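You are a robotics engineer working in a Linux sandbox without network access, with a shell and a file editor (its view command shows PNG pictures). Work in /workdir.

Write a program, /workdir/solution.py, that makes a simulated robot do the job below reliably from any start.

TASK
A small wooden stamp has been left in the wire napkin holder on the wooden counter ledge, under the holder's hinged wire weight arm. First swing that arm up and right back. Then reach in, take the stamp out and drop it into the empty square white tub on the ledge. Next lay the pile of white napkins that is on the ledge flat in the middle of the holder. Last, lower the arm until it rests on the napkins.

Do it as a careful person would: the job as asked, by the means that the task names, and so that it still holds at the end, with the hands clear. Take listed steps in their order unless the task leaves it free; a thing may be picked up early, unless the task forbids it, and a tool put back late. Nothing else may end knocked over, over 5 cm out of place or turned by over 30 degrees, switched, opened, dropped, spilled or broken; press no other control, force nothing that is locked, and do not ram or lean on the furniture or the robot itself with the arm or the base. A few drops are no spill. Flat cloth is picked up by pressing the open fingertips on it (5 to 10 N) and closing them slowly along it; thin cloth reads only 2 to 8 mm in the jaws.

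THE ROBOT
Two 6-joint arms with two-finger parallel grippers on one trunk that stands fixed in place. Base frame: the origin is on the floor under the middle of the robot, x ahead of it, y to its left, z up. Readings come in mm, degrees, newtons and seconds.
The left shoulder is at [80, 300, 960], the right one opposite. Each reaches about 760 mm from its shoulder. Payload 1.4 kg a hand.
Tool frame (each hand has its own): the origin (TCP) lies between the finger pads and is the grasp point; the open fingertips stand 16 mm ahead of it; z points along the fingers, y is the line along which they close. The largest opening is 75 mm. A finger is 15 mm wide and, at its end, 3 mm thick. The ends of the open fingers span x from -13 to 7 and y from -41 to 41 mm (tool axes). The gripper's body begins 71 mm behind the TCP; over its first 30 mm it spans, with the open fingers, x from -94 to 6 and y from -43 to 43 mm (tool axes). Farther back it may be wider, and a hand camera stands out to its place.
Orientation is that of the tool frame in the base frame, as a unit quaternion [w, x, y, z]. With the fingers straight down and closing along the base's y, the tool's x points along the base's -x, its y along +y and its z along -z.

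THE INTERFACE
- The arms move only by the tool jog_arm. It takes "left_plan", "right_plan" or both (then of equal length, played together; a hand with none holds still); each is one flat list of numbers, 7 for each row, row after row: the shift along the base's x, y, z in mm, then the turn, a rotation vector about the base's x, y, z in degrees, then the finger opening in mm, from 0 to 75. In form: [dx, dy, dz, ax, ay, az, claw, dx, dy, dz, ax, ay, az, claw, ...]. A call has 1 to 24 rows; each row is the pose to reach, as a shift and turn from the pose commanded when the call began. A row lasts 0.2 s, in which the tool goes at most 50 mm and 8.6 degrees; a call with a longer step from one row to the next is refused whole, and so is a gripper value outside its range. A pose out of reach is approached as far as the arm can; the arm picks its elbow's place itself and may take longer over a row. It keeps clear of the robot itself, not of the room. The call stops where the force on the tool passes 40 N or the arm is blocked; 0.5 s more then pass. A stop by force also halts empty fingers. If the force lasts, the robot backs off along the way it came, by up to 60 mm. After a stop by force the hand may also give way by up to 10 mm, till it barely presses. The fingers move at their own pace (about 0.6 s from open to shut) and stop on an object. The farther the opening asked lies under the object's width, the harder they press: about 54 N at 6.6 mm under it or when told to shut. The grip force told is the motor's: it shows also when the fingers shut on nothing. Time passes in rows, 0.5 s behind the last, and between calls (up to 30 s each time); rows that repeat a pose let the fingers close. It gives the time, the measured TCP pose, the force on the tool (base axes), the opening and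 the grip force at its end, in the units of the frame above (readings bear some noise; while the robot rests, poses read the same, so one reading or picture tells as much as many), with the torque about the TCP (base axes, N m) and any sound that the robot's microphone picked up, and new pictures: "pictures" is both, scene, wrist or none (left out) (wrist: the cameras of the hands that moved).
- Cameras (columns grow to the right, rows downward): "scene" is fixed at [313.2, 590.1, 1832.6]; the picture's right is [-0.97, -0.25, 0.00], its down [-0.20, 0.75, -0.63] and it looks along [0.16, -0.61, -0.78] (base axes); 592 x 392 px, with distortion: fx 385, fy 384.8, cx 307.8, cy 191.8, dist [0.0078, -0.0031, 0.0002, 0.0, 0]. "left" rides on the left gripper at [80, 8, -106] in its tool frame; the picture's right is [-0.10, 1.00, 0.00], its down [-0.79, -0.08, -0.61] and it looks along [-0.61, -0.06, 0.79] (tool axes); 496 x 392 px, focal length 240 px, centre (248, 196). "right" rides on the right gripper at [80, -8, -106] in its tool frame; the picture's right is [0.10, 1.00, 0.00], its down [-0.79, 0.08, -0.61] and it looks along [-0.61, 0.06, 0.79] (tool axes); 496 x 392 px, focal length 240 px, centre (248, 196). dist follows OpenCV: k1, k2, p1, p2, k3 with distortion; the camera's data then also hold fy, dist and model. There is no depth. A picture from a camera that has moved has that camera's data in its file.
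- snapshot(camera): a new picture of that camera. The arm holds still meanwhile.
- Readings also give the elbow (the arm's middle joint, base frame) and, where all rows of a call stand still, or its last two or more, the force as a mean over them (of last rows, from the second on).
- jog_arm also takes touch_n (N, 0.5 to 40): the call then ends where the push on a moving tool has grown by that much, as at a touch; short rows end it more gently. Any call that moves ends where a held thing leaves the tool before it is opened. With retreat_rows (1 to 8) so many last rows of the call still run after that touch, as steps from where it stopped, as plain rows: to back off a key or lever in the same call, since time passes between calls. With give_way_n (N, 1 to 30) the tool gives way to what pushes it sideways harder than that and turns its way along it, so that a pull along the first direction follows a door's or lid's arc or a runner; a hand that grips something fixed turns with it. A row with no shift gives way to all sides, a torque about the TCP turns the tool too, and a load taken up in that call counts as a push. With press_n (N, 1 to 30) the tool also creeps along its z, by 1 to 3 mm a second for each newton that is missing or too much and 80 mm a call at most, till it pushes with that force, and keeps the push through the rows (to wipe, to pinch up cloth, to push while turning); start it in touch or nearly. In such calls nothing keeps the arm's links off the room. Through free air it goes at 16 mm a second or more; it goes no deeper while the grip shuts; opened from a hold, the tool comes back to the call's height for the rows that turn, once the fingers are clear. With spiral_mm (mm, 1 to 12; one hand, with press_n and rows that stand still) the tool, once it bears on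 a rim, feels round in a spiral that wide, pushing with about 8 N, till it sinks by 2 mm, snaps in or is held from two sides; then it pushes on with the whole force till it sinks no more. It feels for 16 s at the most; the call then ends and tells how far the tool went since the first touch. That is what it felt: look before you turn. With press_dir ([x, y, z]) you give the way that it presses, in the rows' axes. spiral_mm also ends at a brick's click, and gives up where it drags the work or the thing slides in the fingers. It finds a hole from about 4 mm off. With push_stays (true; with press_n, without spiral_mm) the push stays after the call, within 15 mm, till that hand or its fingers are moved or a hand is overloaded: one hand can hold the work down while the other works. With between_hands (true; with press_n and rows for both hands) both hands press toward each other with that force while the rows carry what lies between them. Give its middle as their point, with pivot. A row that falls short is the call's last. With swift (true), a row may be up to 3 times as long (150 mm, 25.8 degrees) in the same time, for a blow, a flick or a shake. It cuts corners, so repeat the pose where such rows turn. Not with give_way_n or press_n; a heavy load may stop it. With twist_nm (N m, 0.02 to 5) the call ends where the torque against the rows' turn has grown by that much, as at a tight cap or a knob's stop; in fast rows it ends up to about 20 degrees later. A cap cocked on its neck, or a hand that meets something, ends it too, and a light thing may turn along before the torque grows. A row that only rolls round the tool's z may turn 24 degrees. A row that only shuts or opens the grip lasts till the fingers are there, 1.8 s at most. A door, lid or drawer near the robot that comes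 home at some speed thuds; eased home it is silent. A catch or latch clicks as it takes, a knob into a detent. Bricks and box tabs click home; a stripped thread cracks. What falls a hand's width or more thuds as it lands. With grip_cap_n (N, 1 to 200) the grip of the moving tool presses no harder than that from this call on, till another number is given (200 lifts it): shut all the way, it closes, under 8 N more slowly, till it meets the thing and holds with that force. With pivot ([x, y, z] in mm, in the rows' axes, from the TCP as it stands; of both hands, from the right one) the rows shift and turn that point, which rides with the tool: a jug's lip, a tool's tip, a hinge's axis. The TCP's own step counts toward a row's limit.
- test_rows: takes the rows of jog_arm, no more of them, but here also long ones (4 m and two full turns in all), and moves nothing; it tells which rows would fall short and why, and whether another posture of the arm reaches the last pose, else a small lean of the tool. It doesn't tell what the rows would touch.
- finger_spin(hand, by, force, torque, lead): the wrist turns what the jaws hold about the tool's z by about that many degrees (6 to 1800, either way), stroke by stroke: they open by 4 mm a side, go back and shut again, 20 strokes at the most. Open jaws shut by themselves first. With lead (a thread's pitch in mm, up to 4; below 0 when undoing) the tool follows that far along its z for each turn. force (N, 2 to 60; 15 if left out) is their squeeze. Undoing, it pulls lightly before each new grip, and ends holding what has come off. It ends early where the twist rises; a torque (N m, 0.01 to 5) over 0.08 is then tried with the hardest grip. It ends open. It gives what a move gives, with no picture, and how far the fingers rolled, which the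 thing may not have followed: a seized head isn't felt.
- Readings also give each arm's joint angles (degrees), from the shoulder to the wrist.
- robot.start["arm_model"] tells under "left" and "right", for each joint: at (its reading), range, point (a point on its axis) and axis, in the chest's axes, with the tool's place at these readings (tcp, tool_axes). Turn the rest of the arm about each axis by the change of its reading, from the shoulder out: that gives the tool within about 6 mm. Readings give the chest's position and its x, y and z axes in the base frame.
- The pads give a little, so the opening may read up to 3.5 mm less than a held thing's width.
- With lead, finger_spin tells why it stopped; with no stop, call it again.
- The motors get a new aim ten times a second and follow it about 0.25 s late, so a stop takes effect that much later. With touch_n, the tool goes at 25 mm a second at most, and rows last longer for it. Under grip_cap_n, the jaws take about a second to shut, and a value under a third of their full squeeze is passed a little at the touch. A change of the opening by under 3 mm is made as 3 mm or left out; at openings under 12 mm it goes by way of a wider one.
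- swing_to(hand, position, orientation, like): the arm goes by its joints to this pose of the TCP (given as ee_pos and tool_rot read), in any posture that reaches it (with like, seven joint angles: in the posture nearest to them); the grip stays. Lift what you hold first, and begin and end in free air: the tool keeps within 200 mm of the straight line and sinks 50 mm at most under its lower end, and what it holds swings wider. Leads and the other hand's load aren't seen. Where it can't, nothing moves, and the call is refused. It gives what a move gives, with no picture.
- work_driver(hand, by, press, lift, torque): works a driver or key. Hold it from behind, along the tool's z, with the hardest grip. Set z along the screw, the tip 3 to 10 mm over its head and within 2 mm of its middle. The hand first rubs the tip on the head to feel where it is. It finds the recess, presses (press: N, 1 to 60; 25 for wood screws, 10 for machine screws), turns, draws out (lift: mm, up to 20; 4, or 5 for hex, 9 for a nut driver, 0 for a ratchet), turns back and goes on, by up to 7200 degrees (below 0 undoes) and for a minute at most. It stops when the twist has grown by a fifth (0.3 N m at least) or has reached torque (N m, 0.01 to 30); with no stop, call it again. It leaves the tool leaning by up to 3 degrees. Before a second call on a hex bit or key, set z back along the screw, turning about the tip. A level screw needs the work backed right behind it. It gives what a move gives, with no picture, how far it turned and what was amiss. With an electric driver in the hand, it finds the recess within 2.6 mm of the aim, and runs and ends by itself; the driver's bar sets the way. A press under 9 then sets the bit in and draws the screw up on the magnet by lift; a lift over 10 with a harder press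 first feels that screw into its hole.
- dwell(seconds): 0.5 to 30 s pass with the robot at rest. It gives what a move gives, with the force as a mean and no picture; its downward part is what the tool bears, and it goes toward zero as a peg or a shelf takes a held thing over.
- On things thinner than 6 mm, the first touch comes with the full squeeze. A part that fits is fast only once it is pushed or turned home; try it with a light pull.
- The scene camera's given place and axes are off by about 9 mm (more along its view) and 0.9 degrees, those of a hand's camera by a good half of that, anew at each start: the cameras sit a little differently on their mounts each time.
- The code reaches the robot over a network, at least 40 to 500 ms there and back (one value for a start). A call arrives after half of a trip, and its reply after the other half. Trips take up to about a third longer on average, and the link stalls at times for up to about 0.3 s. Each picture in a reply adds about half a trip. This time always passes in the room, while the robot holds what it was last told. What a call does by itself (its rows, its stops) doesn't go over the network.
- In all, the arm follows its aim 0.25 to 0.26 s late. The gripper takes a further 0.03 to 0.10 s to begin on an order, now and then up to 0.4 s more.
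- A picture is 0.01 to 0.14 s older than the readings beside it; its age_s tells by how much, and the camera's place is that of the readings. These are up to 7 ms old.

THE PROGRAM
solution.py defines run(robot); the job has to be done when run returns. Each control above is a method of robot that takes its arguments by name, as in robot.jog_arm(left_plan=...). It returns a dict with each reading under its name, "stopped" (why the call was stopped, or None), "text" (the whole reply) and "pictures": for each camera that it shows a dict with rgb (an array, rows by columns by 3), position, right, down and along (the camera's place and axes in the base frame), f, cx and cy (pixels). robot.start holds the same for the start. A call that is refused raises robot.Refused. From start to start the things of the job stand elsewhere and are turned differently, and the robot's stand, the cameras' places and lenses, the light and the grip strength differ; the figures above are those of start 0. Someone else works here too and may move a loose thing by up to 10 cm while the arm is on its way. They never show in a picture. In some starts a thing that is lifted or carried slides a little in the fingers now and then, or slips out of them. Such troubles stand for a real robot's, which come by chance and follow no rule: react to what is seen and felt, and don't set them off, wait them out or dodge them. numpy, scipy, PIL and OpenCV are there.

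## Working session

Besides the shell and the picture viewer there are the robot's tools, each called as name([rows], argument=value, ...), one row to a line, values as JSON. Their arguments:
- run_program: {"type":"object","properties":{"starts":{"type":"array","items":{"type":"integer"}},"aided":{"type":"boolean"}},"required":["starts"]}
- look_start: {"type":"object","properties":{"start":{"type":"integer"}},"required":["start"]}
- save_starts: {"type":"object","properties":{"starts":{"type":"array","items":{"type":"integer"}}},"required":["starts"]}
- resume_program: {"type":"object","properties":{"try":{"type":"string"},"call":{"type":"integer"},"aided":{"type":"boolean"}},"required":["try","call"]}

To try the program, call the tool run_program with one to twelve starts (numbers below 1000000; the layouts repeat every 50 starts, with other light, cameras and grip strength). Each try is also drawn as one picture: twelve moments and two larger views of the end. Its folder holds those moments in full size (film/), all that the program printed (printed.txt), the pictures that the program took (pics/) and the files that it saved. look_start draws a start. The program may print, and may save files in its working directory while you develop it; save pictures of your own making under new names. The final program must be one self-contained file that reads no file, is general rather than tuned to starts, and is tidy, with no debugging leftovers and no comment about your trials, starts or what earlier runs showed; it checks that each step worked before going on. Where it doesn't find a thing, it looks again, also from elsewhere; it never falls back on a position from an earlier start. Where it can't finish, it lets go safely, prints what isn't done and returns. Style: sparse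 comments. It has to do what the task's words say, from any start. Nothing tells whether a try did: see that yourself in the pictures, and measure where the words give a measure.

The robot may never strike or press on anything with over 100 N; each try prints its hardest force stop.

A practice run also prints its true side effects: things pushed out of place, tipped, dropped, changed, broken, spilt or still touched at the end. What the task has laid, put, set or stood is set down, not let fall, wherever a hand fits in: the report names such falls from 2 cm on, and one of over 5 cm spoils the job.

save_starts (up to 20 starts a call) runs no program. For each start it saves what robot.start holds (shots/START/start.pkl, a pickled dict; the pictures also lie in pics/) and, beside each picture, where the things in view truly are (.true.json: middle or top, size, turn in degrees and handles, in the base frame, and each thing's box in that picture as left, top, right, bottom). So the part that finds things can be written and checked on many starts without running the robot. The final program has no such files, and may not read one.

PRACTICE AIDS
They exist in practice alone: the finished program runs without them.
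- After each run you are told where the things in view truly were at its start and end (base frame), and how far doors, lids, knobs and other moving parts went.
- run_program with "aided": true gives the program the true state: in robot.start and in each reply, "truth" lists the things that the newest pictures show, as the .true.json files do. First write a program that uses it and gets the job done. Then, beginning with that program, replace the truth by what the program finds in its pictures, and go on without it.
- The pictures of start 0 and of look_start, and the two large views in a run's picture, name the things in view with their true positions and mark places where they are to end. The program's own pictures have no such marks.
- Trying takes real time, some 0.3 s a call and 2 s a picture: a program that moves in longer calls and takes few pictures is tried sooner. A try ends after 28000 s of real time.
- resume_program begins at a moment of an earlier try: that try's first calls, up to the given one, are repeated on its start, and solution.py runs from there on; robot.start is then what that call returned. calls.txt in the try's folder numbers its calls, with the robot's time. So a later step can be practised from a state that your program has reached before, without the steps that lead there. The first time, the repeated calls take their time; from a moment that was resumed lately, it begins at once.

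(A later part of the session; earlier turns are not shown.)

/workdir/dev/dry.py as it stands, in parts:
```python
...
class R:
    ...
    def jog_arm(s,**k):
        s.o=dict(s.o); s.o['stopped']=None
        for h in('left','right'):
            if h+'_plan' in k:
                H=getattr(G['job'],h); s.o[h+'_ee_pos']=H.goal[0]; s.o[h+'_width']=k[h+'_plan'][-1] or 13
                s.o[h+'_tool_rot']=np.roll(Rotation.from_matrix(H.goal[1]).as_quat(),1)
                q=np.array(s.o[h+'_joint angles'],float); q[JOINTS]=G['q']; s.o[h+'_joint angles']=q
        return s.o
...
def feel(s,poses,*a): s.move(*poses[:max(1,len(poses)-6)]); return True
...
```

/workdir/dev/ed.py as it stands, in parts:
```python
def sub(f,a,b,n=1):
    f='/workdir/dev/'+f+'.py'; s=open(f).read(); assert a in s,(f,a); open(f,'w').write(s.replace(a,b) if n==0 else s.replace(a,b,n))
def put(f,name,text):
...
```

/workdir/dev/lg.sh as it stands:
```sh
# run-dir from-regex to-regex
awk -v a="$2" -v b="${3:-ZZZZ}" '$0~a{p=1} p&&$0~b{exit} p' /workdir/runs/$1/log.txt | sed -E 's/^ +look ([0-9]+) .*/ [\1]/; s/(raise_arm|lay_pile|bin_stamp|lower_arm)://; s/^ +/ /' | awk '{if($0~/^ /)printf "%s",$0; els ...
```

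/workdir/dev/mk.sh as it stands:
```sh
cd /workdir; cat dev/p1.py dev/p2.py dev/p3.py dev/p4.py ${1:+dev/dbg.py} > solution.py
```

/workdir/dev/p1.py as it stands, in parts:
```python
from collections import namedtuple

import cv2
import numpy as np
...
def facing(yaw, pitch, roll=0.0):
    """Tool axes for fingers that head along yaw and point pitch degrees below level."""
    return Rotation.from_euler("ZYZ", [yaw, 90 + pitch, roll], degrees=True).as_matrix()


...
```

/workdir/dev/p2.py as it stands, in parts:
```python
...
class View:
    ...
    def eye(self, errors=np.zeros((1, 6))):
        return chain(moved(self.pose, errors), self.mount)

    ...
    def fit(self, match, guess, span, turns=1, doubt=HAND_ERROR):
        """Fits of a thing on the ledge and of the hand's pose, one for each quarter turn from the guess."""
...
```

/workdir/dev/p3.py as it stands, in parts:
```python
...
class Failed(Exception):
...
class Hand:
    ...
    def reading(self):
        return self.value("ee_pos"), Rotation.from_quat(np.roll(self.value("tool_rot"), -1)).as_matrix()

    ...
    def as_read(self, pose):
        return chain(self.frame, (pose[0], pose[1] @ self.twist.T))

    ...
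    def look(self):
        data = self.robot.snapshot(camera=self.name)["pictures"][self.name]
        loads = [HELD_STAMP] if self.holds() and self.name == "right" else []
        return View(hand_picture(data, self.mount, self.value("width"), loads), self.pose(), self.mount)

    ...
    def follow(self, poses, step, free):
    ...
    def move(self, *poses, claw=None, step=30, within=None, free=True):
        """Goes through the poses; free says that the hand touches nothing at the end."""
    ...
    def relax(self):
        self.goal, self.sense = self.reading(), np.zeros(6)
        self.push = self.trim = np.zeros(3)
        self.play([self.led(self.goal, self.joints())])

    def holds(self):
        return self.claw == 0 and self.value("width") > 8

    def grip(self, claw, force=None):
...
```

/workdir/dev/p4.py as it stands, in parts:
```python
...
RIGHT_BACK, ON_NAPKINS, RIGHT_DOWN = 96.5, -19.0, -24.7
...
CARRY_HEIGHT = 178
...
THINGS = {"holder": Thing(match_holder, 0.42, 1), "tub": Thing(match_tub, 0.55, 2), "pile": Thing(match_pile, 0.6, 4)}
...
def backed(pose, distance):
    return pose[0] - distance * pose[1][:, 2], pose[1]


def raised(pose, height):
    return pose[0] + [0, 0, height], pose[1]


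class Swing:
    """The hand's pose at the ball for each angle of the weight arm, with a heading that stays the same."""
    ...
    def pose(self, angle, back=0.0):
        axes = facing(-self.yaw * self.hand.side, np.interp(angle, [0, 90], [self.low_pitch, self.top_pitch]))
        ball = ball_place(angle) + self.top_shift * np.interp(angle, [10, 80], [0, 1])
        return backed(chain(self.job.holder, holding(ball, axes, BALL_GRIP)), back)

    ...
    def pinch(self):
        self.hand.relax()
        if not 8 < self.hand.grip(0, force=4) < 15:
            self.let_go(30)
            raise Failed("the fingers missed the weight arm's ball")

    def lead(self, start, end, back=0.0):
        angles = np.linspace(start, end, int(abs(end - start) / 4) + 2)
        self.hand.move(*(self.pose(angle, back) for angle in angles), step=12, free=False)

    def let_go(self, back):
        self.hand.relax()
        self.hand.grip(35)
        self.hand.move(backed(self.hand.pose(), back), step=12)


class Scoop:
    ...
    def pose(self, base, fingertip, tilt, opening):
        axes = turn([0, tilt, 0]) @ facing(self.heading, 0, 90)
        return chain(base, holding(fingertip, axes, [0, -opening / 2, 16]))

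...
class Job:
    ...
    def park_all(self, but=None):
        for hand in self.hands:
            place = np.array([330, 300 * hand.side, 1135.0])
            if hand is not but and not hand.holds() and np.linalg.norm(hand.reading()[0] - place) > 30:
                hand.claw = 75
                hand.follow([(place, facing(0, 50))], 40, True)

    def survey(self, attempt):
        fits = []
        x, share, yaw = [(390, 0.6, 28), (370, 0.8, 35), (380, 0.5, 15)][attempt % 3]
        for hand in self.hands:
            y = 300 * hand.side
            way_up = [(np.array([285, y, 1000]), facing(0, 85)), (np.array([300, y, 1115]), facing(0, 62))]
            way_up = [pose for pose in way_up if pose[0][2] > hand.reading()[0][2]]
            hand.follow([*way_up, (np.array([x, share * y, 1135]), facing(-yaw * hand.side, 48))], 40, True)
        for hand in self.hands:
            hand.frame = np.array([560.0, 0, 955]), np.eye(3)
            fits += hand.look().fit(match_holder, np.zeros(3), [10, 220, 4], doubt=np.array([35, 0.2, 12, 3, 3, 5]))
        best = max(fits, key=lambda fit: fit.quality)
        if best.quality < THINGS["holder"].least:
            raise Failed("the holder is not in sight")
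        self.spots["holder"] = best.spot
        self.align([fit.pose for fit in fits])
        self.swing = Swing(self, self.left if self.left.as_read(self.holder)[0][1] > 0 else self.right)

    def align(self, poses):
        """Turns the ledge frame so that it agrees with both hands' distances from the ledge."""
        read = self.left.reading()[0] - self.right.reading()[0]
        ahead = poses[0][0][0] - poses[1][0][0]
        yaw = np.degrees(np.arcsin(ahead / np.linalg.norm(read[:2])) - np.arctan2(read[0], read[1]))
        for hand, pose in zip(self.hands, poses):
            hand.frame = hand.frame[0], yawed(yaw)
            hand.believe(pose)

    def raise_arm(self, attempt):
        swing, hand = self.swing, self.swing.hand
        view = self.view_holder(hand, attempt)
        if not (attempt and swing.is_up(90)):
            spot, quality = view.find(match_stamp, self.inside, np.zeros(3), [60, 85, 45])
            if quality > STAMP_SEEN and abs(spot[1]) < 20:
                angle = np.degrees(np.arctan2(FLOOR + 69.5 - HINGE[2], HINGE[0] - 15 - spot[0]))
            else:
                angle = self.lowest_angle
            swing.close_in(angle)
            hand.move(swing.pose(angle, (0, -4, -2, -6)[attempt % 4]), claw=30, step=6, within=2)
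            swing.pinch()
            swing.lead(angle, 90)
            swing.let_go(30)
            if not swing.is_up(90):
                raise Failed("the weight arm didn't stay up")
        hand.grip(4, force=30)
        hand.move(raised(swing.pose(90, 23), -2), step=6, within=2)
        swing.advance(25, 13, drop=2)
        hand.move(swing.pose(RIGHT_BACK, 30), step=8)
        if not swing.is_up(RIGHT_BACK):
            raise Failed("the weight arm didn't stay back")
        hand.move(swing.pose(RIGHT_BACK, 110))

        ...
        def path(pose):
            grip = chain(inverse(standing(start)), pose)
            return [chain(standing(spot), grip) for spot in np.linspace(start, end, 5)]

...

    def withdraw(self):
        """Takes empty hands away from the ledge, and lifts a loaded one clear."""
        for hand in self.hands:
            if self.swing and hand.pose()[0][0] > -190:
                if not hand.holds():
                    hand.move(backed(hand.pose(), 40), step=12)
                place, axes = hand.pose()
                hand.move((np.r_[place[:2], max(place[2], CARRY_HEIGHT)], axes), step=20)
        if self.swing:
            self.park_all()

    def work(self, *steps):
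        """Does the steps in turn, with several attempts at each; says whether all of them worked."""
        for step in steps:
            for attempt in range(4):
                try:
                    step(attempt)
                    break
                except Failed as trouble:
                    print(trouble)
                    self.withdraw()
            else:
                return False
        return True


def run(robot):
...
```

```bash
cd /workdir && cat dev/p3.py; cat dev/dbg.py; cat dev/ed.py; cat dev/sm.py; cat dev/l2.sh
```

```text
JOINTS = [0, 1, 3, 4, 5, 6]
LEAST_ELBOW = 30
FRICTION, FRICTION_PER_METRE = np.array([0.2, 0.0, -0.06, 0.2, 0.3, 0.28]), 1.28
EASING = (0.5, 0.78, 0.92, 1.0)
STIFFNESS = np.array([1.4, 1.4, 1.4, 0.175, 0.175, 0.175])


class Failed(Exception):
    pass


def between(start, poses, step, turn_step):
    rows = []
    for end in poses:
        change = gap(start, end)
        count = int(max(np.linalg.norm(change[:3]) / step, np.linalg.norm(change[3:]) / turn_step)) + 1
        rows += [moved(start, change * (i + 1) / count) for i in range(count)]
        start = end
    return rows


class Linkage:
    def __init__(self, model, chest):
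        self.rest, self.range, points, self.lines = (np.array(model[key], float)[JOINTS] for key in ("at", "range", "point", "axis"))
        self.range[2, 0] = LEAST_ELBOW
        self.points = points + chest
        self.tool = np.array(model["tcp"]) + chest, Rotation.from_matrix(np.array(model["tool_axes"]).T).as_matrix()

    def forward(self, joints):
        """The tool's pose and its change for each degree of each joint."""
        pose, hinges = (np.zeros(3), np.eye(3)), []
        for point, line, step in zip(self.points, self.lines, turn(self.lines * (joints - self.rest)[:, None])):
            hinges.append((pose[0] + pose[1] @ point, pose[1] @ line))
            pose = chain(pose, (point - step @ point, step))
        points, lines = np.swapaxes(hinges, 0, 1)
        pose = chain(pose, self.tool)
        return pose, np.vstack([np.radians(np.cross(lines, pose[0] - points)).T, lines.T])

    def solve(self, pose, joints, margin):
        weight = np.array([1, 1, 1, 0.6, 0.6, 0.6])
        low, high = self.range[:, 0] + margin, self.range[:, 1] - margin
        for _ in range(40):
            joints = np.clip(joints, low, high)
            here, jacobian = self.forward(joints)
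            error, jacobian = gap(here, pose) * weight, jacobian * weight[:, None]
            if np.linalg.norm(error) < 0.03:
                break
            pull = jacobian.T @ error
            jacobian[:, (joints <= low) & (pull < 0) | (joints >= high) & (pull > 0)] = 0
            step = np.linalg.solve(jacobian.T @ jacobian + 0.02 * np.eye(6), jacobian.T @ error)
            joints = joints + step / max(1, np.abs(step).max() / 15)
        return np.clip(joints, low, high), np.linalg.norm(error) < 0.5


class Hand:
    """One arm. Poses go in and out in the ledge frame, as this hand's camera last saw it."""

    def __init__(self, robot, name):
        self.robot, self.name, self.reply = robot, name, robot.start
        self.side = 1 if name == "left" else -1
        self.linkage = Linkage(robot.start["arm_model"][name], np.array(robot.start["chest position"]))
        self.frame, self.twist = (np.zeros(3), np.eye(3)), np.eye(3)
        self.command = self.goal = self.reading()
        self.sense, self.sag, self.friction = np.zeros(6), np.zeros(6), FRICTION
        self.push = self.trim = np.zeros(3)
        self.claw = 75
        self.mount = self.find_mount(robot.start["pictures"][name])

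    def value(self, key):
        return np.array(self.reply[f"{self.name}_{key}"], float)

    def reading(self):
        return self.value("ee_pos"), Rotation.from_quat(np.roll(self.value("tool_rot"), -1)).as_matrix()

    def joints(self):
        return self.linkage.solve(self.reading(), self.value("joint angles")[JOINTS], -10)[0]

    def pose(self):
        place, axes = chain(inverse(self.frame), self.reading())
        return place, axes @ self.twist

    def as_read(self, pose):
        return chain(self.frame, (pose[0], pose[1] @ self.twist.T))

    def believe(self, pose):
        place, axes = self.reading()
        self.frame = place - self.frame[1] @ pose[0], self.frame[1]
        self.twist = axes.T @ self.frame[1] @ pose[1]

    def find_mount(self, data):
        """The camera's true pose on the tool, from the outline of the open fingers."""
        stated = np.array(data["position"]), np.array([data["right"], data["down"], data["along"]]).T
        mount, picture = chain(inverse(self.reading()), stated), Picture(data)
        finger = FINGER - [0, 37.5 - self.value("width") / 2, 0]
        outline = np.vstack([strokes(finger * [1, side, 1], 4) for side in (1, -1)])
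        doubt = np.array([4, 4, 7, 0.5, 0.5, 0.5])

        def eye(x):
            return chain(mount, (x[..., :3], turn(x[..., 3:])))
        return eye(search(lambda x, level: picture.edges(outline, eye(x), level) - 0.002 * ((x / doubt) ** 2).sum(1),
                          doubt, levels=(0, 1, 2, 3))[0])

    def look(self):
        data = self.robot.snapshot(camera=self.name)["pictures"][self.name]
        loads = [HELD_STAMP] if self.holds() and self.name == "right" else []
        return View(hand_picture(data, self.mount, self.value("width"), loads), self.pose(), self.mount)

    def reaches(self, *poses):
        return all(self.linkage.solve(self.as_read(pose), self.linkage.rest, 5)[1] for pose in poses)

    def choose(self, poses):
        for pose in poses:
            if self.reaches(pose):
                return pose
        raise Failed(f"the {self.name} hand can't reach the place")

    def play(self, commands, **options):
        rows = between(self.command, commands, 45, 8)
        for i in range(0, len(rows), 24):
            plan = [float(v) for row in rows[i:i + 24] for v in (*gap(self.command, row), self.claw)]
            self.reply = self.robot.jog_arm(**{f"{self.name}_plan": plan}, **options)
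            self.command = rows[i:i + 24][-1]
            if self.reply["stopped"] or "out of reach" in self.reply["text"]:
                self.command = self.goal = self.reading()
                self.push = self.trim = np.zeros(3)
                raise Failed(f"the {self.name} hand was stopped ({self.reply['stopped'] or 'out of reach'})")

    def led(self, pose, joints):
        """The command that leaves the tool at pose, since each joint trails by its friction, sag and load."""
        jacobian = self.linkage.forward(joints)[1]
        levers = np.degrees(jacobian[:3]) / 1000
        friction = self.friction + FRICTION_PER_METRE * np.abs(levers[2])
        lead = jacobian @ (self.sense * friction + self.sag + self.push @ levers / STIFFNESS)
        return moved(pose, lead + np.r_[self.frame[1] @ self.trim, 0, 0, 0])

    def follow(self, poses, step, free):
        joints, commands = self.joints(), []
        if not free:
            joints = self.linkage.solve(self.goal, joints, 3)[0]
        *path, last, end = self.goal, *between(self.goal, poses, step, min(6, step / 2))
        for pose in [*path, last, *(moved(last, gap(last, end) * share) for share in EASING)][1:]:
            after, reached = self.linkage.solve(pose, joints, 3)
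            self.sense = np.clip(self.sense + (after - joints) / 0.06, -1, 1)
            self.goal, joints = pose if reached else self.linkage.forward(after)[0], after
            commands.append(self.led(self.goal, joints))
        self.play(commands + commands[-1:])
        if free:
            miss = np.linalg.solve(self.linkage.forward(joints)[1], gap(self.reading(), self.goal))
            lesson = 0.15 * miss / max(1, np.abs(miss).max()) * (np.abs(self.sense) == 1)
            self.sag, self.friction = self.sag + lesson, self.friction + lesson * self.sense

    def move(self, *poses, claw=None, step=30, within=None, free=True):
        """Goes through the poses; free says that the hand touches nothing at the end."""
        self.claw = self.claw if claw is None else claw
        if free:
            self.trim = np.zeros(3)
        self.follow([self.as_read(pose) for pose in poses], step, free)
        for _ in range(3):
            if within and np.linalg.norm(self.behind()) > within:
                self.trim = self.trim + 0.3 * np.clip(self.behind(), -6, 6)
                self.follow([self.goal], step, free)

    def press(self, poses, force):
        self.push = self.frame[1] @ force
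        self.move(*poses, step=7, free=False)

    def behind(self):
        return self.frame[1].T @ (self.goal[0] - self.reading()[0])

    def feel(self, poses, way, limit):
        """Steps through the poses until something holds the hand back; says whether it did."""
        usual = np.clip(self.behind() @ way, 0, 3)
        for pose in poses:
            self.move(pose, step=5, free=False)
            held = self.behind() @ way
            if held - usual > limit:
                return True
            usual = np.clip(held, 0, usual)
            self.trim = self.trim + 0.5 * np.clip(self.behind() - held * way, -6, 6)
        return False

    def relax(self):
        self.goal, self.sense = self.reading(), np.zeros(6)
        self.push = self.trim = np.zeros(3)
        self.play([self.led(self.goal, self.joints())])

    def holds(self):
        return self.claw == 0 and self.value("width") > 8

    def grip(self, claw, force=None):
        self.claw = claw
        options = {"grip_cap_n": force} if force else {}
        try:
            self.play([self.command] * 4, **options)
        except Failed:
            # A thing that only shifts between the closing fingers also stops the call.
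            self.play([self.command] * 4, **options)
        return float(self.value("width"))


import pickle, sys, traceback
np.set_printoptions(suppress=True, precision=1, linewidth=220)
_LOG=[]; _TXT=open('log.txt','w'); _TR={}; _W=[None]; _last=[{}]
def _f(a): return '('+' '.join('%.1f'%v if abs(v)<20 else '%.0f'%v for v in np.ravel(a))+')' if isinstance(a,(np.ndarray,list)) else '%.2f'%a if isinstance(a,(float,np.floating)) else str(a)
def _say(*a): _TXT.write(' '.join(map(_f,a))+'\n'); _TXT.flush()
def _where():
    f=sys._getframe(2); out=[]
    while f:
        if isinstance(f.f_locals.get('self'),Job) and f.f_code.co_name!='work': out.append(f'{f.f_code.co_name}:{f.f_lineno-f.f_code.co_firstlineno}')
        f=f.f_back
    return '/'.join(out[::-1][:3])
def _upd(o):
    if not o.get('truth'): return
    _TR.update({t['name']:t for t in o['truth']})
    if _W[0] is None:
        h=_TR['wire napkin holder']; H=np.array(h['centre']); H[2]=h['foot_top_z'][0]; y=h['yaw']
        if 'tip tin' in _TR: v=np.array(_TR['tip tin']['centre'])-H; y=np.degrees(np.arctan2(v[1],v[0])-np.arctan2(405,137.2))
        _W[0]=H,yawed(y),y; _say('FRAME',H,float(y))
    H,R,y=_W[0]; now={'arm':'%.1f'%(_TR['napkin weight arm']['now']-24.7)} if 'napkin weight arm' in _TR else {}
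    for n in('wire napkin holder','loyalty stamp','plastic tub','napkin pile'):
        if n in _TR: t=_TR[n]; now[n.split()[-1]]=_f(R.T@(t['centre']-H))+' y%.0f t%s'%(t['yaw']-y,t['tilt'])
    ch=[f'{k} {v}' for k,v in now.items() if _last[0].get(k)!=v]; _last[0]=now
    if ch: _say('      TRUE',*ch)
class _Robot:
    def __init__(s,r): s.r=r; s.start=r.start; s.Refused=r.Refused; _upd(r.start)
    def __getattr__(s,n):
        def call(**k):
            o=getattr(s.r,n)(**k); _upd(o); s.o=o; return o
        return call
def _wrap(cls,name,after):
    if not hasattr(cls,name): return
    old=getattr(cls,name)
    def new(s,*a,**k):
        r=None
        try: r=old(s,*a,**k); return r
        finally: after(s,r,*a)
    setattr(cls,name,new)
def _played(s,r,*a):
    extra=[l for l in s.reply['text'].split('\n') if not l.startswith(('left_','right_','chest','clock')) and 'joints allow' not in l]
    _say(s.name[0].upper(),_where(),s.pose()[0],'p%.0f'%np.degrees(np.arcsin(-s.pose()[1][2,2])),'lag',s.behind(),'w%.1f'%s.value('width'),*extra)
    J=s.linkage.forward(s.joints())[1]; _PL.append(dict(tag=_where(),hand=s.name,q=s.joints(),lead=np.linalg.solve(J,gap(s.reading(),s.command)),sense=s.sense.copy(),sag=s.sag.copy(),lag=s.behind(),J=J,w=float(s.value('width')),clock=s.reply['clock']))
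_PL=[]
def _looked(s,r,*a):
    r.n=len(_LOG); _LOG.append({'tag':_where(),'cam':s.name,'pic':s.robot.o['pictures'][s.name],'read':s.reading(),'belief':s.pose(),'width':float(s.value('width')),'truth':dict(_TR),'mt':s.mount,'spots':dict(_JOB[0].spots)})
    _say('   look',r.n,s.name[0],_where())
_JOB=[None]
_wrap(Job,'__init__',lambda s,r,*a:_JOB.__setitem__(0,s))
_wrap(Job,'align',lambda s,r,*a:_say('   yaw',float(np.degrees(np.arctan2(s.left.frame[1][1,0],s.left.frame[1][0,0])))))
_wrap(Hand,'play',_played); _wrap(Hand,'look',_looked)
def _fitted(s,r,*a):
    if r: b=max(r,key=lambda f:f.score); _say('   fit',a[0].__name__[6:],b.spot,'err',gap(s.pose,b.pose)[[0,2,3,4,5]],'q',b.quality)
_wrap(View,'fit',_fitted)
_wrap(Job,'locate',lambda s,r,*a:a[1]=='pile' and _say('   =>',s.spots['pile']))
_wrap(View,'find',lambda s,r,*a:r and _say('   find',a[0].__name__[6:],r[0],'q',r[1]))
_wrap(View,'coloured_share',lambda s,r,*a:_say('   share',r))
_wrap(View,'arm_angle',lambda s,r,*a:r and _say('   angle',*r))
_wrap(View,'fit_arm',lambda s,r,*a:r and _say('   fit_arm',r[0],'q',r[1]))
_wrap(Failed,'__init__',lambda s,r,*a:_say('FAILED',*a))
_run=run
def run(robot):
    try: _run(_Robot(robot))
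    except Failed as e: print('failed',e)
    finally: pickle.dump((_LOG,_PL),open('log.pkl','wb'))
def sub(f,a,b,n=1):
    f='/workdir/dev/'+f+'.py'; s=open(f).read(); assert a in s,(f,a); open(f,'w').write(s.replace(a,b) if n==0 else s.replace(a,b,n))
def put(f,name,text):
    "replace the def/class block called name"
    import re
    f='/workdir/dev/'+f+'.py'; L=open(f).read().split('\n')
    i=[k for k,l in enumerate(L) if re.match(r'\s*(def|class) '+name+r'\b',l)]; assert len(i)==1,(name,i); i=i[0]
    ind=len(L[i])-len(L[i].lstrip()); j=i+1
    while j<len(L) and (not L[j].strip() or len(L[j])-len(L[j].lstrip())>ind): j+=1
    while not L[j-1].strip(): j-=1
    if not text:
        while j<len(L) and not L[j].strip(): j+=1
    open(f,'w').write('\n'.join(L[:i]+(text.strip('\n').split('\n') if text else [])+L[j:]))
import sys,glob,re,numpy as np
# per run: true state at the end of each step
Q={}
for f in sorted(glob.glob(f'/workdir/runs/{sys.argv[1]}_*/log.txt'),key=lambda f:int(f.split('start')[1].split('/')[0])):
    T={}; out=[]; step=None; qs=[]
    def st():
        if not T: return ''
        g=lambda k:np.array(T[k][0]); h=g('holder'); s='H(%.0f %.0f y%s t%s)'%(*h[:2],*T['holder'][1:])
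        if step=='raise_arm': return f"a{T['arm']} {s}"
        if step=='bin_stamp': return 'S-T(%.0f %.0f %.0f t%s) T(%.0f %.0f)'%(*(g('stamp')-g('tub')),T['stamp'][2],*(g('tub')-T0)[:2])
        if step=='lay_pile': return 'P-H(%.0f %.0f z%.0f y%.0f t%s)'%(*(g('pile')-h)[:2],g('pile')[2],(float(T['pile'][1])+45)%90-45,T['pile'][2])
        if step=='lower_arm': return f"a{T['arm']} {s} P-H(%.0f %.0f)"%tuple((g('pile')-h)[:2])
        return ''
    for l in open(f):
        if 'TRUE' in l:
            for k,p,y,t in re.findall(r'(\w+) \(([^)]*)\) y(\S+) t(\S+)',l):
                if k=='tub' and k not in T: T0=np.array(p.split(),float)
                T[k]=[float(v) for v in p.split()],y,t
            m=re.search(r'arm (\S+)',l)
            if m: T['arm']=m[1]
            continue
        m=re.match(r'[LR] (survey|raise_arm|bin_stamp|lay_pile|lower_arm)',l)
        if m and m[1]!=step: out.append(st()); step=m[1]
        if 'FAILED' in l: out.append('!!'+re.sub(r'was stopped .*hand\): ','',l[11:].strip())[:42]+'!!')
        m=re.search(r'fit_arm \((\S+) (\S+) (\S+)\) q (\S+)',l)
        m=re.search(r'angle (\S+)\.00 (\S+)',l)
        if m and len(sys.argv)>2: qs.append('A%s/%s'%(m[1],m[2][2:]))
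        m=re.search(r'share (\S+)',l)
        if m and len(sys.argv)>2: qs.append('sh'+m[1][2:])
        m=re.search(r'(fit_arm|fit \w+|find \w+) .* q (\S+)',l)
        if m: Q.setdefault((m[1],tag),[]).append(round(100*float(m[2])))
        m=re.search(r'look \d+ . (\S+)',l)
        if m: tag=re.sub(r'/(approach|locate|view_holder|view_side):\d+','',m[1])
    out.append(st()); print(f.split('start')[1].split('/')[0],' | '.join(o for o in out if o).replace(' t0','').replace(' y0','').replace(' y-0',''),*qs)
if len(sys.argv)>3:
    for k,v in Q.items(): v=sorted(v); print(*k,len(v),v[:3],v[len(v)//2],v[-1])
sh /workdir/dev/lg.sh "$@" | sed -E 's/err \([^)]*\) //g; s/stopped in row.*measured one/STOP/; s/ y-?0 / /g; s/ t0//g; s/\/(approach|view_holder):[0-9]//' | cut -c1-175
```

```bash
cd /workdir && cat dev/off.py; ls runs | tr '\n' ' '; for d in runs/01[5-9]_* runs/020_*; do echo "$d $(grep -m1 FRAME $d/log.txt | awk '{print $NF}') $(grep -m2 'fit holder' $d/log.txt | sed 's/   fit holder//' | tr '\n' '|') $(grep -m1 '   yaw' $d/log.txt)"; done
```

```text
import sys,pickle,glob,json,time
sys.path.insert(0,'/workdir/dev')
from p1 import *
np.set_printoptions(suppress=True,precision=1,linewidth=200)
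def true_frame(s):
    T={x['name']:x for x in json.load(open(f'/workdir/shots/{s%50}/pics/000_scene.true.json'))['things']}
    h=T['wire napkin holder']; H=np.array(h['centre']); H[2]=h['foot_top_z'][0]
    if 'tip tin' not in T: return H,yawed(h['yaw'])
    v=np.array(T['tip tin']['centre'])-H
    return H,yawed(np.degrees(np.arctan2(v[1],v[0])-np.arctan2(405,137.2)))
def load(pattern,tags):
    D=[]
    for f in sorted(glob.glob(f'/workdir/runs/{pattern}/log.pkl')):
        s=int(f.split('start')[1].split('/')[0]); W=true_frame(s)
        for i,e in enumerate(pickle.load(open(f,'rb'))[0]):
            if not(tags(e['tag'],i) if callable(tags) else e['tag'] in tags): continue
            mt=e['mt'] if np.ndim(e['mt'][0])==1 else e['mt'][::-1]
            e.update(s=s,i=i,W=W,mt=mt,pose=chain(inverse(W),e['read']),P=hand_picture(e['pic'],mt,e['width'])); D.append(e)
    return D
def thing(e,n):
    t=e['truth'][n]; return chain(inverse(e['W']),(np.array([*t['centre'][:2],t['foot_top_z'][0]]),yawed(t['yaw'])))
def draw(e,items,txt='',k=2):
    im=cv2.resize(e['pic']['rgb'][:,:,::-1],None,fx=k,fy=k,interpolation=cv2.INTER_CUBIC)
    for M,eye in items:
        r=e['P'].project(M,eye)
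        for j in range(len(M)):
            if (len(r)==2 or abs(r[2][0,j])+abs(r[3][0,j])>0) and abs(r[0][0,j])+abs(r[1][0,j])<5000: cv2.circle(im,(int(r[0][0,j]*k),int(r[1][0,j]*k)),1,(0,255,0),-1)
    im=np.ascontiguousarray(im[::-1,::-1]); cv2.putText(im,f"{e['s']} {e['i']} {txt}",(8,im.shape[0]-10),0,0.8,(0,255,255),2); return im
def sheet(ims,cols,scale,out='/workdir/pics/a.png',top=0):
    ims=[i[top:] for i in ims]
    while len(ims)%cols: ims.append(ims[0]*0)
    cv2.imwrite(out,cv2.resize(np.vstack([np.hstack(ims[i:i+cols]) for i in range(0,len(ims),cols)]),None,fx=scale,fy=scale,interpolation=cv2.INTER_AREA))
exec(open('/workdir/dev/p2.py').read())
def tspot(e,n):
    p,R=thing(e,n); return np.array([p[0],p[1],np.degrees(np.arctan2(R[1,0],R[0,0]))])
002_start1 005_start0 006_start0 007_start0 007_start21 007_start6 008_start0 009_start0 010_start1 010_start10 010_start12 010_start2 010_start21 010_start3 010_start4 010_start40 010_start5 010_start7 010_start8 010_start9 011_start2 012_start2 013_start2 014_start0 014_start2 014_start21 015_start1 015_start2 015_start3 015_start4 015_start5 015_start6 015_start7 015_start8 016_start1 016_start10 016_start11 016_start12 016_start13 016_start14 016_start15 016_start7 016_start8 016_start9 017_start1 018_start1 019_start13 019_start16 019_start17 019_start18 019_start19 019_start20 019_start22 019_start23 019_start24 019_start28 020_start13 020_start18 020_start22 020_start24 020_start25 020_start26 020_start28 020_start33 runs/015_start1 5.85  (1.0 87 0.8) err (-27 0.0 15.7 3.6 -3.9 -5.8) q 0.77| (0.0 87 0.4) err (-66 0.0 7.1 -1.0 0.8 -6.5) q 0.50|    yaw 6.10
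runs/015_start2 0.15  (0.9 -5.4 0.2) err (0.8 0.0 8.2 -0.5 -1.1 1.8) q 0.69| (0.7 3.0 -0.2) err (2.2 0.0 -0.1 -4.0 3.4 0.1) q 0.72|    yaw -0.21
runs/015_start3 2.82  (0.1 -9.6 0.5) err (5.5 0.0 -5.8 1.3 -1.2 -1.3) q 0.79| (0.7 -11.2 -0.0) err (-12.6 0.0 3.4 -1.2 -1.8 -3.3) q 0.82|    yaw 2.89
runs/015_start4 -5.63  (1.8 12.2 0.2) err (-60 -0.0 -1.3 1.8 -3.5 0.9) q 0.76| (-0.4 15.6 -0.2) err (-18.6 -0.0 -21 -0.5 5.8 2.8) q 0.66|    yaw -6.50
runs/015_start5 6.43  (-8.2 22 0.1) err (28 -0.0 -14.5 2.0 0.0 -5.7) q 0.87| (1.6 28 -0.2) err (1.3 0.0 -11.0 -6.1 -1.1 -5.7) q 0.77|    yaw 4.31
runs/015_start6 0.87  (0.3 29 0.5) err (28 0.0 17.8 -1.4 -3.5 0.6) q 0.85| (1.1 30 -0.7) err (26 0.0 7.4 -0.2 3.4 -3.4) q 0.78|    yaw 0.36
runs/015_start7 -5.45  (-0.6 -7.9 0.2) err (-52 -0.0 -1.1 2.0 0.6 8.3) q 0.83| (0.3 -1.6 -0.3) err (-22 0.0 6.1 0.2 -0.6 3.3) q 0.81|    yaw -4.73
runs/015_start8 6.14  (0.5 44 0.0) err (-20 -0.0 1.8 0.5 0.2 -6.0) q 0.99| (1.1 44 -0.2) err (-57 -0.0 9.6 -1.1 -3.7 -9.5) q 0.79|    yaw 5.83
runs/016_start1 5.85  (0.7 90 1.2) err (-29 0.0 16.9 4.0 -4.0 -5.2) q 0.77| (0.4 87 0.5) err (-66 -0.0 7.5 -1.0 0.8 -6.6) q 0.49|    yaw 5.88
runs/016_start10 -4.01  (2.4 -59 0.1) err (-46 -0.0 -8.0 1.1 2.5 2.9) q 0.57| (1.7 -50 -0.6) err (-24 -0.0 12.6 -0.2 1.8 1.9) q 0.72|    yaw -3.57
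runs/016_start11 5.33  (-0.0 -42 -0.8) err (26 -0.0 -7.6 -0.0 -0.4 -4.9) q 0.75| (0.2 -39 -0.6) err (-8.6 -0.0 -5.8 -0.3 -0.4 -6.1) q 0.87|    yaw 5.59
runs/016_start12 3.67  (0.8 59 0.4) err (44 0.0 -5.4 -0.8 1.7 -1.8) q 0.91| (1.9 60 -1.0) err (19.7 -0.0 -1.7 -0.9 -0.4 -6.4) q 0.81|    yaw 3.96
runs/016_start13 2.40  (0.0 57 0.5) err (-36 0.0 9.8 0.8 -4.6 -4.6) q 0.77| (3.0 48 -1.4) err (-52 -0.0 7.5 -1.7 -1.9 -3.9) q 0.59|    yaw 2.55
runs/016_start14 -6.77  (1.1 -1.9 -0.2) err (-39 0.0 -10.4 -1.0 -1.3 8.1) q 0.78| (0.7 2.9 -0.1) err (-1.8 0.0 -5.9 0.7 -0.3 4.9) q 0.67|    yaw -5.90
runs/016_start15 -5.57  (0.9 1.5 0.0) err (-48 0.0 8.5 -0.3 -4.2 5.6) q 0.79| (0.8 -6.6 -0.5) err (-12.7 0.0 -0.2 2.9 0.0 0.9) q 0.63|    yaw -5.70
runs/016_start7 -5.45  (0.4 -6.1 0.3) err (-54 0.0 0.0 2.8 0.1 8.4) q 0.83| (0.1 -1.7 -0.6) err (-21 0.0 8.0 0.1 -0.2 3.4) q 0.77|    yaw -5.23
runs/016_start8 6.14  (1.0 44 0.1) err (-21 -0.0 4.2 0.7 0.3 -5.8) q 0.96| (1.2 44 -0.3) err (-57 -0.0 9.2 -1.1 -3.7 -9.5) q 0.79|    yaw 5.64
runs/016_start9 2.70  (0.8 5.3 -0.8) err (-23 -0.0 4.0 -1.8 -0.8 0.4) q 0.99| (2.1 8.6 -0.5) err (-44 -0.0 3.2 3.9 1.3 -6.6) q 0.79|    yaw 3.35
runs/017_start1 6.00  (3.1 90 1.2) err (-27 0.0 19.6 4.6 -4.0 -5.2) q 0.76| (4.8 89 -0.9) err (-69 0.0 13.8 -1.0 1.1 -6.6) q 0.52|    yaw 6.70
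runs/018_start1 6.00  (3.3 86 0.7) err (-27 21 3.9 -3.7 -5.4) q 0.73| (2.0 92 0.5) err (-68 8.8 -0.5 0.4 -6.1) q 0.52|    yaw 6.51
runs/019_start13 2.40  (0.8 59 1.2) err (-39 14.4 1.5 -4.3 -4.0) q 0.79| (2.4 51 -0.4) err (-55 9.2 -1.5 -1.9 -3.8) q 0.60|    yaw 2.48
runs/019_start16 0.75  (0.6 -4.5 0.2) err (-46 4.4 2.0 0.1 -3.2) q 0.75| (0.1 1.6 -0.9) err (-55 5.3 0.4 1.7 -2.3) q 0.84|    yaw 1.41
runs/019_start17 -4.55  (0.8 -33 0.7) err (-15.8 -2.6 0.7 -0.6 5.7) q 0.71| (0.6 -36 -0.8) err (8.6 16.0 0.8 -3.1 5.2) q 0.98|    yaw -3.88
runs/019_start18 1.72  (1.3 62 0.6) err (-32 -5.3 4.1 0.1 -4.0) q 0.98| (2.4 70 -0.5) err (-44 -5.2 -2.1 0.9 -3.3) q 0.69|    yaw 1.82
runs/019_start19 0.03  (2.0 -40 0.7) err (-44 -17.2 3.4 3.0 4.4) q 0.76| (3.7 -33 0.5) err (-52 0.3 -0.4 0.6 -1.5) q 0.73|    yaw 1.23
runs/019_start20 1.59  (1.0 -0.8 0.3) err (-23 13.7 1.2 -1.8 0.3) q 0.86| (0.8 -0.0 -0.2) err (-32 12.0 1.0 -0.2 -2.8) q 0.82|    yaw 1.50
runs/019_start22 -3.96  (1.9 -65 0.7) err (-21 -3.2 0.7 0.3 5.9) q 0.67| (0.3 -62 -0.7) err (8.3 -3.3 -3.7 1.0 6.0) q 1.00|    yaw -4.74
runs/019_start23 -1.25  (0.9 -6.0 0.7) err (-9.9 -3.9 -1.2 3.4 1.7) q 0.85| (0.8 0.5 0.3) err (-2.1 7.1 0.6 -0.4 -0.6) q 0.93|    yaw -1.24
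runs/019_start24 -6.89  (1.3 140 0.1) err (-34 -10.8 1.0 -0.7 3.7) q 0.93| (-6.8 125 -3.8) err (-9.7 3.9 -4.3 0.1 4.9) q 0.52|    yaw -3.92
runs/019_start28 -4.98  (2.0 -18.4 0.4) err (-66 -6.5 4.4 -0.8 1.3) q 0.72| (1.1 -21 -1.0) err (-42 2.4 -3.5 -2.6 3.8) q 0.62|    yaw -3.86
runs/020_start13 2.40  (1.0 55 0.2) err (-34 11.5 0.6 -3.9 -5.0) q 0.75| (1.8 47 -0.6) err (-52 8.0 -1.7 -1.8 -3.9) q 0.59|    yaw 2.87
runs/020_start18 1.72  (1.0 62 0.3) err (-32 -5.3 4.2 0.1 -4.1) q 0.97| (2.6 61 -2.0) err (-45 -2.2 -3.0 1.3 -4.5) q 0.69|    yaw 1.99
runs/020_start22 -3.96  (1.0 -69 0.2) err (-21 -4.8 0.2 0.2 5.4) q 0.68| (0.7 -62 -0.9) err (8.2 -3.4 -3.6 0.9 5.9) q 0.97|    yaw -4.67
runs/020_start24 -6.89  (1.2 140 0.8) err (-33 -11.5 0.8 -0.6 3.6) q 0.85| (-4.6 121 -3.4) err (-10.6 14.2 -5.6 1.5 3.8) q 0.60|    yaw -3.57
runs/020_start25 3.93  (0.7 23 0.2) err (9.2 -5.2 4.9 0.5 -6.1) q 0.77| (0.2 34 -0.0) err (-16.9 -5.6 -3.1 1.2 -2.5) q 0.78|    yaw 4.16
runs/020_start26 4.48  (2.0 50 0.8) err (19.8 -6.8 4.3 0.9 -4.6) q 0.85| (2.6 51 -0.0) err (-13.3 5.7 -1.4 -3.1 -5.6) q 0.65|    yaw 5.27
runs/020_start28 -4.98  (1.9 -20 0.2) err (-68 -5.0 4.3 -0.6 1.1) q 0.75| (0.3 -23 -0.9) err (-40 -2.5 -3.6 -3.3 3.7) q 0.62|    yaw -4.40
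runs/020_start33 3.67  (1.4 78 0.2) err (-45 7.0 -0.4 -0.8 -0.3) q 0.85| (2.7 77 -0.8) err (-69 12.1 1.1 0.4 -5.5) q 0.60|    yaw 3.83
```

```bash
cd /workdir && cat > /tmp/e.py <<'EOF'
import sys; sys.path.insert(0,'/workdir/dev')
from ed import *
sub('p1','from collections import namedtuple\n','from collections import namedtuple\nfrom contextlib import contextmanager, suppress\n')
put('p4','survey','''
    def survey(self, attempt):
        for hand in self.hands:
            way_up = [(np.array([x, 300 * hand.side, z]), facing(0, pitch)) for x, z, pitch in [(285, 1000, 85), (300, 1115, 62)]]
            if hand.reading()[0][2] < 1000:
                hand.follow(way_up, 40, True)
        self.view_from_both_sides(0, attempt)
        middle = self.left.as_read(self.holder)[0][1]
        if abs(middle) > 25:
            self.view_from_both_sides(middle, attempt)
        self.swing = Swing(self, self.left if middle > 0 else self.right)

    def view_from_both_sides(self, middle, attempt):
        fits = []
        x, y, yaw = [(390, 180, 28), (370, 240, 35), (380, 150, 15)][attempt % 3]
        for hand in self.hands:
            hand.follow([(np.array([x, middle + y * hand.side, 1135]), facing(-yaw * hand.side, 48))], 40, True)
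        for hand in self.hands:
            hand.frame = np.array([560.0, middle, 955]), np.eye(3)
            fits += hand.look().fit(match_holder, np.zeros(3), [10, 220, 4], doubt=np.array([35, 0.2, 12, 3, 3, 5]))
        best = max(fits, key=lambda fit: fit.quality)
        if best.quality < THINGS["holder"].least:
            raise Failed("the holder is not in sight")
        self.spots["holder"] = best.spot
        self.align([fit.pose for fit in fits])
''')
put('p4','pinch','''
    @contextmanager
    def pinching(self, back):
        """Holds the ball for the length of the block, then lets go and backs off."""
        hand = self.hand
        hand.relax()
        try:
            if not 8 < hand.grip(0, force=4) < 15:
                raise Failed("the fingers missed the weight arm's ball")
            yield
        finally:
            hand.relax()
            hand.grip(35)
            hand.move(backed(hand.pose(), back), step=12)
''')
put('p4','let_go','')
sub('p4','''            swing.pinch()
            swing.lead(angle, 90)
            swing.let_go(30)
''','''            with swing.pinching(30):
                swing.lead(angle, 90)
''')
sub('p4','''            swing.pinch()
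            swing.lead(RIGHT_BACK, -10, -1)
            hand.feel([swing.pose(angle, -1) for angle in np.arange(-12, -27, -1.2)], np.array([0, 0, -1]), 3)
            swing.let_go(40)
''','''            with swing.pinching(40):
                swing.lead(RIGHT_BACK, -10, -1)
                hand.feel([swing.pose(angle, -1) for angle in np.arange(-12, -27, -1.2)], np.array([0, 0, -1]), 3)
''')
sub('p3','''            self.reply = self.robot.jog_arm(**{f"{self.name}_plan": plan}, **options)
''','''            try:
                self.reply = self.robot.jog_arm(**{f"{self.name}_plan": plan}, **options)
            except self.robot.Refused as refusal:
                self.goal = self.reading()
                raise Failed(f"a move of the {self.name} hand was refused ({refusal})") from refusal
''')
EOF
python /tmp/e.py && sed -n '/def align/,/def raise_arm/p' dev/p4.py; cat dev/dry.py | head -60
```

```text
    def align(self, poses):
        """Turns the ledge frame so that it agrees with both hands' distances from the ledge."""
        read = self.left.reading()[0] - self.right.reading()[0]
        ahead = poses[0][0][0] - poses[1][0][0]
        yaw = np.degrees(np.arcsin(ahead / np.linalg.norm(read[:2])) - np.arctan2(read[0], read[1]))
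        for hand, pose in zip(self.hands, poses):
            hand.frame = hand.frame[0], yawed(yaw)
            hand.believe(pose)

    def raise_arm(self, attempt):
# kinematic dry run on all layouts: perception replaced by the truth
import pickle,os,sys,json,numpy as np
from multiprocessing import Pool
src=''.join(open(f'/workdir/dev/p{i}.py').read() for i in (1,2,3,4))
for a in sys.argv[1:]:
    if '=>' in a: x,y=a.split('=>'); assert x in src; src=src.replace(x,y)
exec(src)
def truth(s):
    T={x['name']:x for x in json.load(open(f'/workdir/shots/{s}/pics/000_scene.true.json'))['things']}
    h=T['wire napkin holder']; H=np.array(h['centre']); H[2]=h['foot_top_z'][0]; y=h['yaw']; W=H,yawed(y)
    g=lambda n:np.r_[(W[1].T@(T[n]['centre']-H))[:2],T[n]['yaw']-y]
    return W,{'holder':np.zeros(3),'tub':g('plastic tub'),'pile':g('napkin pile')}
class R:
    Refused=KeyboardInterrupt
    def __init__(s,n): s.start=pickle.load(open(f'/workdir/shots/{n}/start.pkl','rb')); s.o=dict(s.start)
    def jog_arm(s,**k):
        s.o=dict(s.o); s.o['stopped']=None
        for h in('left','right'):
            if h+'_plan' in k:
                H=getattr(G['job'],h); s.o[h+'_ee_pos']=H.goal[0]; s.o[h+'_width']=k[h+'_plan'][-1] or 13
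                s.o[h+'_tool_rot']=np.roll(Rotation.from_matrix(H.goal[1]).as_quat(),1)
                q=np.array(s.o[h+'_joint angles'],float); q[JOINTS]=G['q']; s.o[h+'_joint angles']=q
        return s.o
G={}
def where():
    f=sys._getframe(2); out=[]
    while f:
        if isinstance(f.f_locals.get('self'),(Job,Scoop,Swing)): out.append(f'{f.f_code.co_name}:{f.f_lineno-f.f_code.co_firstlineno}')
        f=f.f_back
    return '/'.join(out[:2][::-1])
_solve=Linkage.solve
def solve(s,pose,j,m):
    q,ok=_solve(s,pose,j,m)
    if m==3:
        G['q']=q
        if not ok:
            e=gap(s.forward(q)[0],pose); w=where(); G['miss'][w]=np.maximum(G['miss'].get(w,0),[np.linalg.norm(e[:3]),np.linalg.norm(e[3:])])
    return q,ok
Linkage.solve=solve
Hand.find_mount=lambda s,d:None
Hand.look=lambda s:View(None,chain(inverse(G['W']),s.reading()),None)
View.fit=lambda s,m,g,*a,**k:[Fit(G['T'][m.__name__[6:]].copy(),s.pose,1.,1.)]
View.find=lambda s,m,*a,**k:(np.array([-2,-10,0.]),1.) if m is match_stamp else (np.zeros(3),G.get('laid',0))
View.coloured_share=lambda *a:1; View.fit_arm=lambda *a:(np.zeros(3),1); View.arm_angle=lambda *a:(-19,1)
def feel(s,poses,*a): s.move(*poses[:max(1,len(poses)-6)]); return True
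Hand.feel=feel
_drag=Job.drag
def drag(s,t,*a): _drag(s,t,*a); G['T']['pile']=t
Job.drag=drag
_lay=Scoop.lay
def lay(s,b): _lay(s,b); G['laid']=1
Scoop.lay=lay
_init=Job.__init__
def init(s,r): G['job']=s; _init(s,r)
Job.__init__=init
def one(n):
    G.clear(); G['W'],G['T']=truth(n); G['miss']={}; out=[]
    globals()['print']=lambda *a:out.append(' '.join(map(str,a)))
    run(R(n)); j=G['job']
    return n,G['W'][0].round(),(j.swing.hand.name[0],j.swing.yaw,j.swing.top_pitch,j.swing.low_pitch) if j.swing else None,(j.scoop.tilt,j.scoop.heading) if j.scoop else None,j.stamp_pitch,set(out),{k:v.round().tolist() for k,v in G['miss'].items() if v[0]>2 or v[1]>4}
```

```bash
cd /workdir && cat > /tmp/e.py <<'EOF'
import sys; sys.path.insert(0,'/workdir/dev')
from ed import *
put('p4','withdraw','''
    def withdraw(self):
        """Takes empty hands away from the ledge, and lifts a loaded one clear."""
        if not self.swing:
            return
        for hand in self.hands:
            if hand.pose()[0][0] > -190:
                with suppress(Failed):
                    hand.move(backed(hand.pose(), 0 if hand.holds() else 40), step=12)
                    hand.move(raised(hand.pose(), max(0, CARRY_HEIGHT - hand.pose()[0][2])), step=20)
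        with suppress(Failed):
            self.park_all()

    def finish(self):
        if any(hand.holds() for hand in self.hands) and self.put_back:
            with suppress(Failed):
                self.put_back()
            self.withdraw()
        elif self.swing:
            with suppress(Failed):
                self.park_all()
''')
put('p4','work','''
    def work(self, *steps):
        """Does the steps in turn, with several attempts at each; returns those that remain undone."""
        for done, step in enumerate(steps):
            for attempt in range(4):
                try:
                    step(attempt)
                    break
                except Failed as trouble:
                    print(trouble)
                    self.withdraw()
            else:
                return steps[done:]
        return ()
''')
put('p4','run','''
def run(robot):
    job = Job(robot)
    undone = job.work(job.survey, job.raise_arm, job.bin_stamp, job.lay_pile, job.lower_arm)
    if not undone and job.work(job.check_pile):
        undone = job.work(job.raise_arm, job.lay_pile, job.lower_arm, job.check_pile)
    job.finish()
    print("Not done: " + ", ".join(step.__name__.replace("_", " ") for step in undone) if undone else "All done.")
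''')
EOF
python /tmp/e.py && OMP_NUM_THREADS=1 python dev/dry.py | cut -c1-200 | awk 'NR<=50' | grep -v "{'All done.'} {}$" ; sh dev/mk.sh d
```

```text
8 [588.  69. 956.] ('l', 0, 10, 35) (28, 0) 34 {'All done.'} {'stamp_in_tub:6/approach:4': [21.0, 2.0]}
19 [602. -36. 960.] ('r', 5, 5, 35) (28, 0) 42 {'All done.'} {'stamp_in_tub:6/approach:4': [9.0, 1.0]}
27 [574.  30. 953.] ('l', 0, 10, 35) (28, 0) 42 {'All done.'} {'stamp_in_tub:6/approach:4': [12.0, 1.0]}
38 [593.  31. 962.] ('l', 5, 5, 35) (28, 0) 38 {'All done.'} {'stamp_in_tub:6/approach:4': [15.0, 1.0]}
41 [580. -45. 955.] ('r', 0, 10, 35) (28, 0) 42 {'All done.'} {'stamp_in_tub:6/approach:4': [18.0, 1.0]}
43 [586.   2. 959.] ('l', 5, 5, 35) (28, 0) 42 {'All done.'} {'stamp_in_tub:6/approach:4': [12.0, 1.0]}
```

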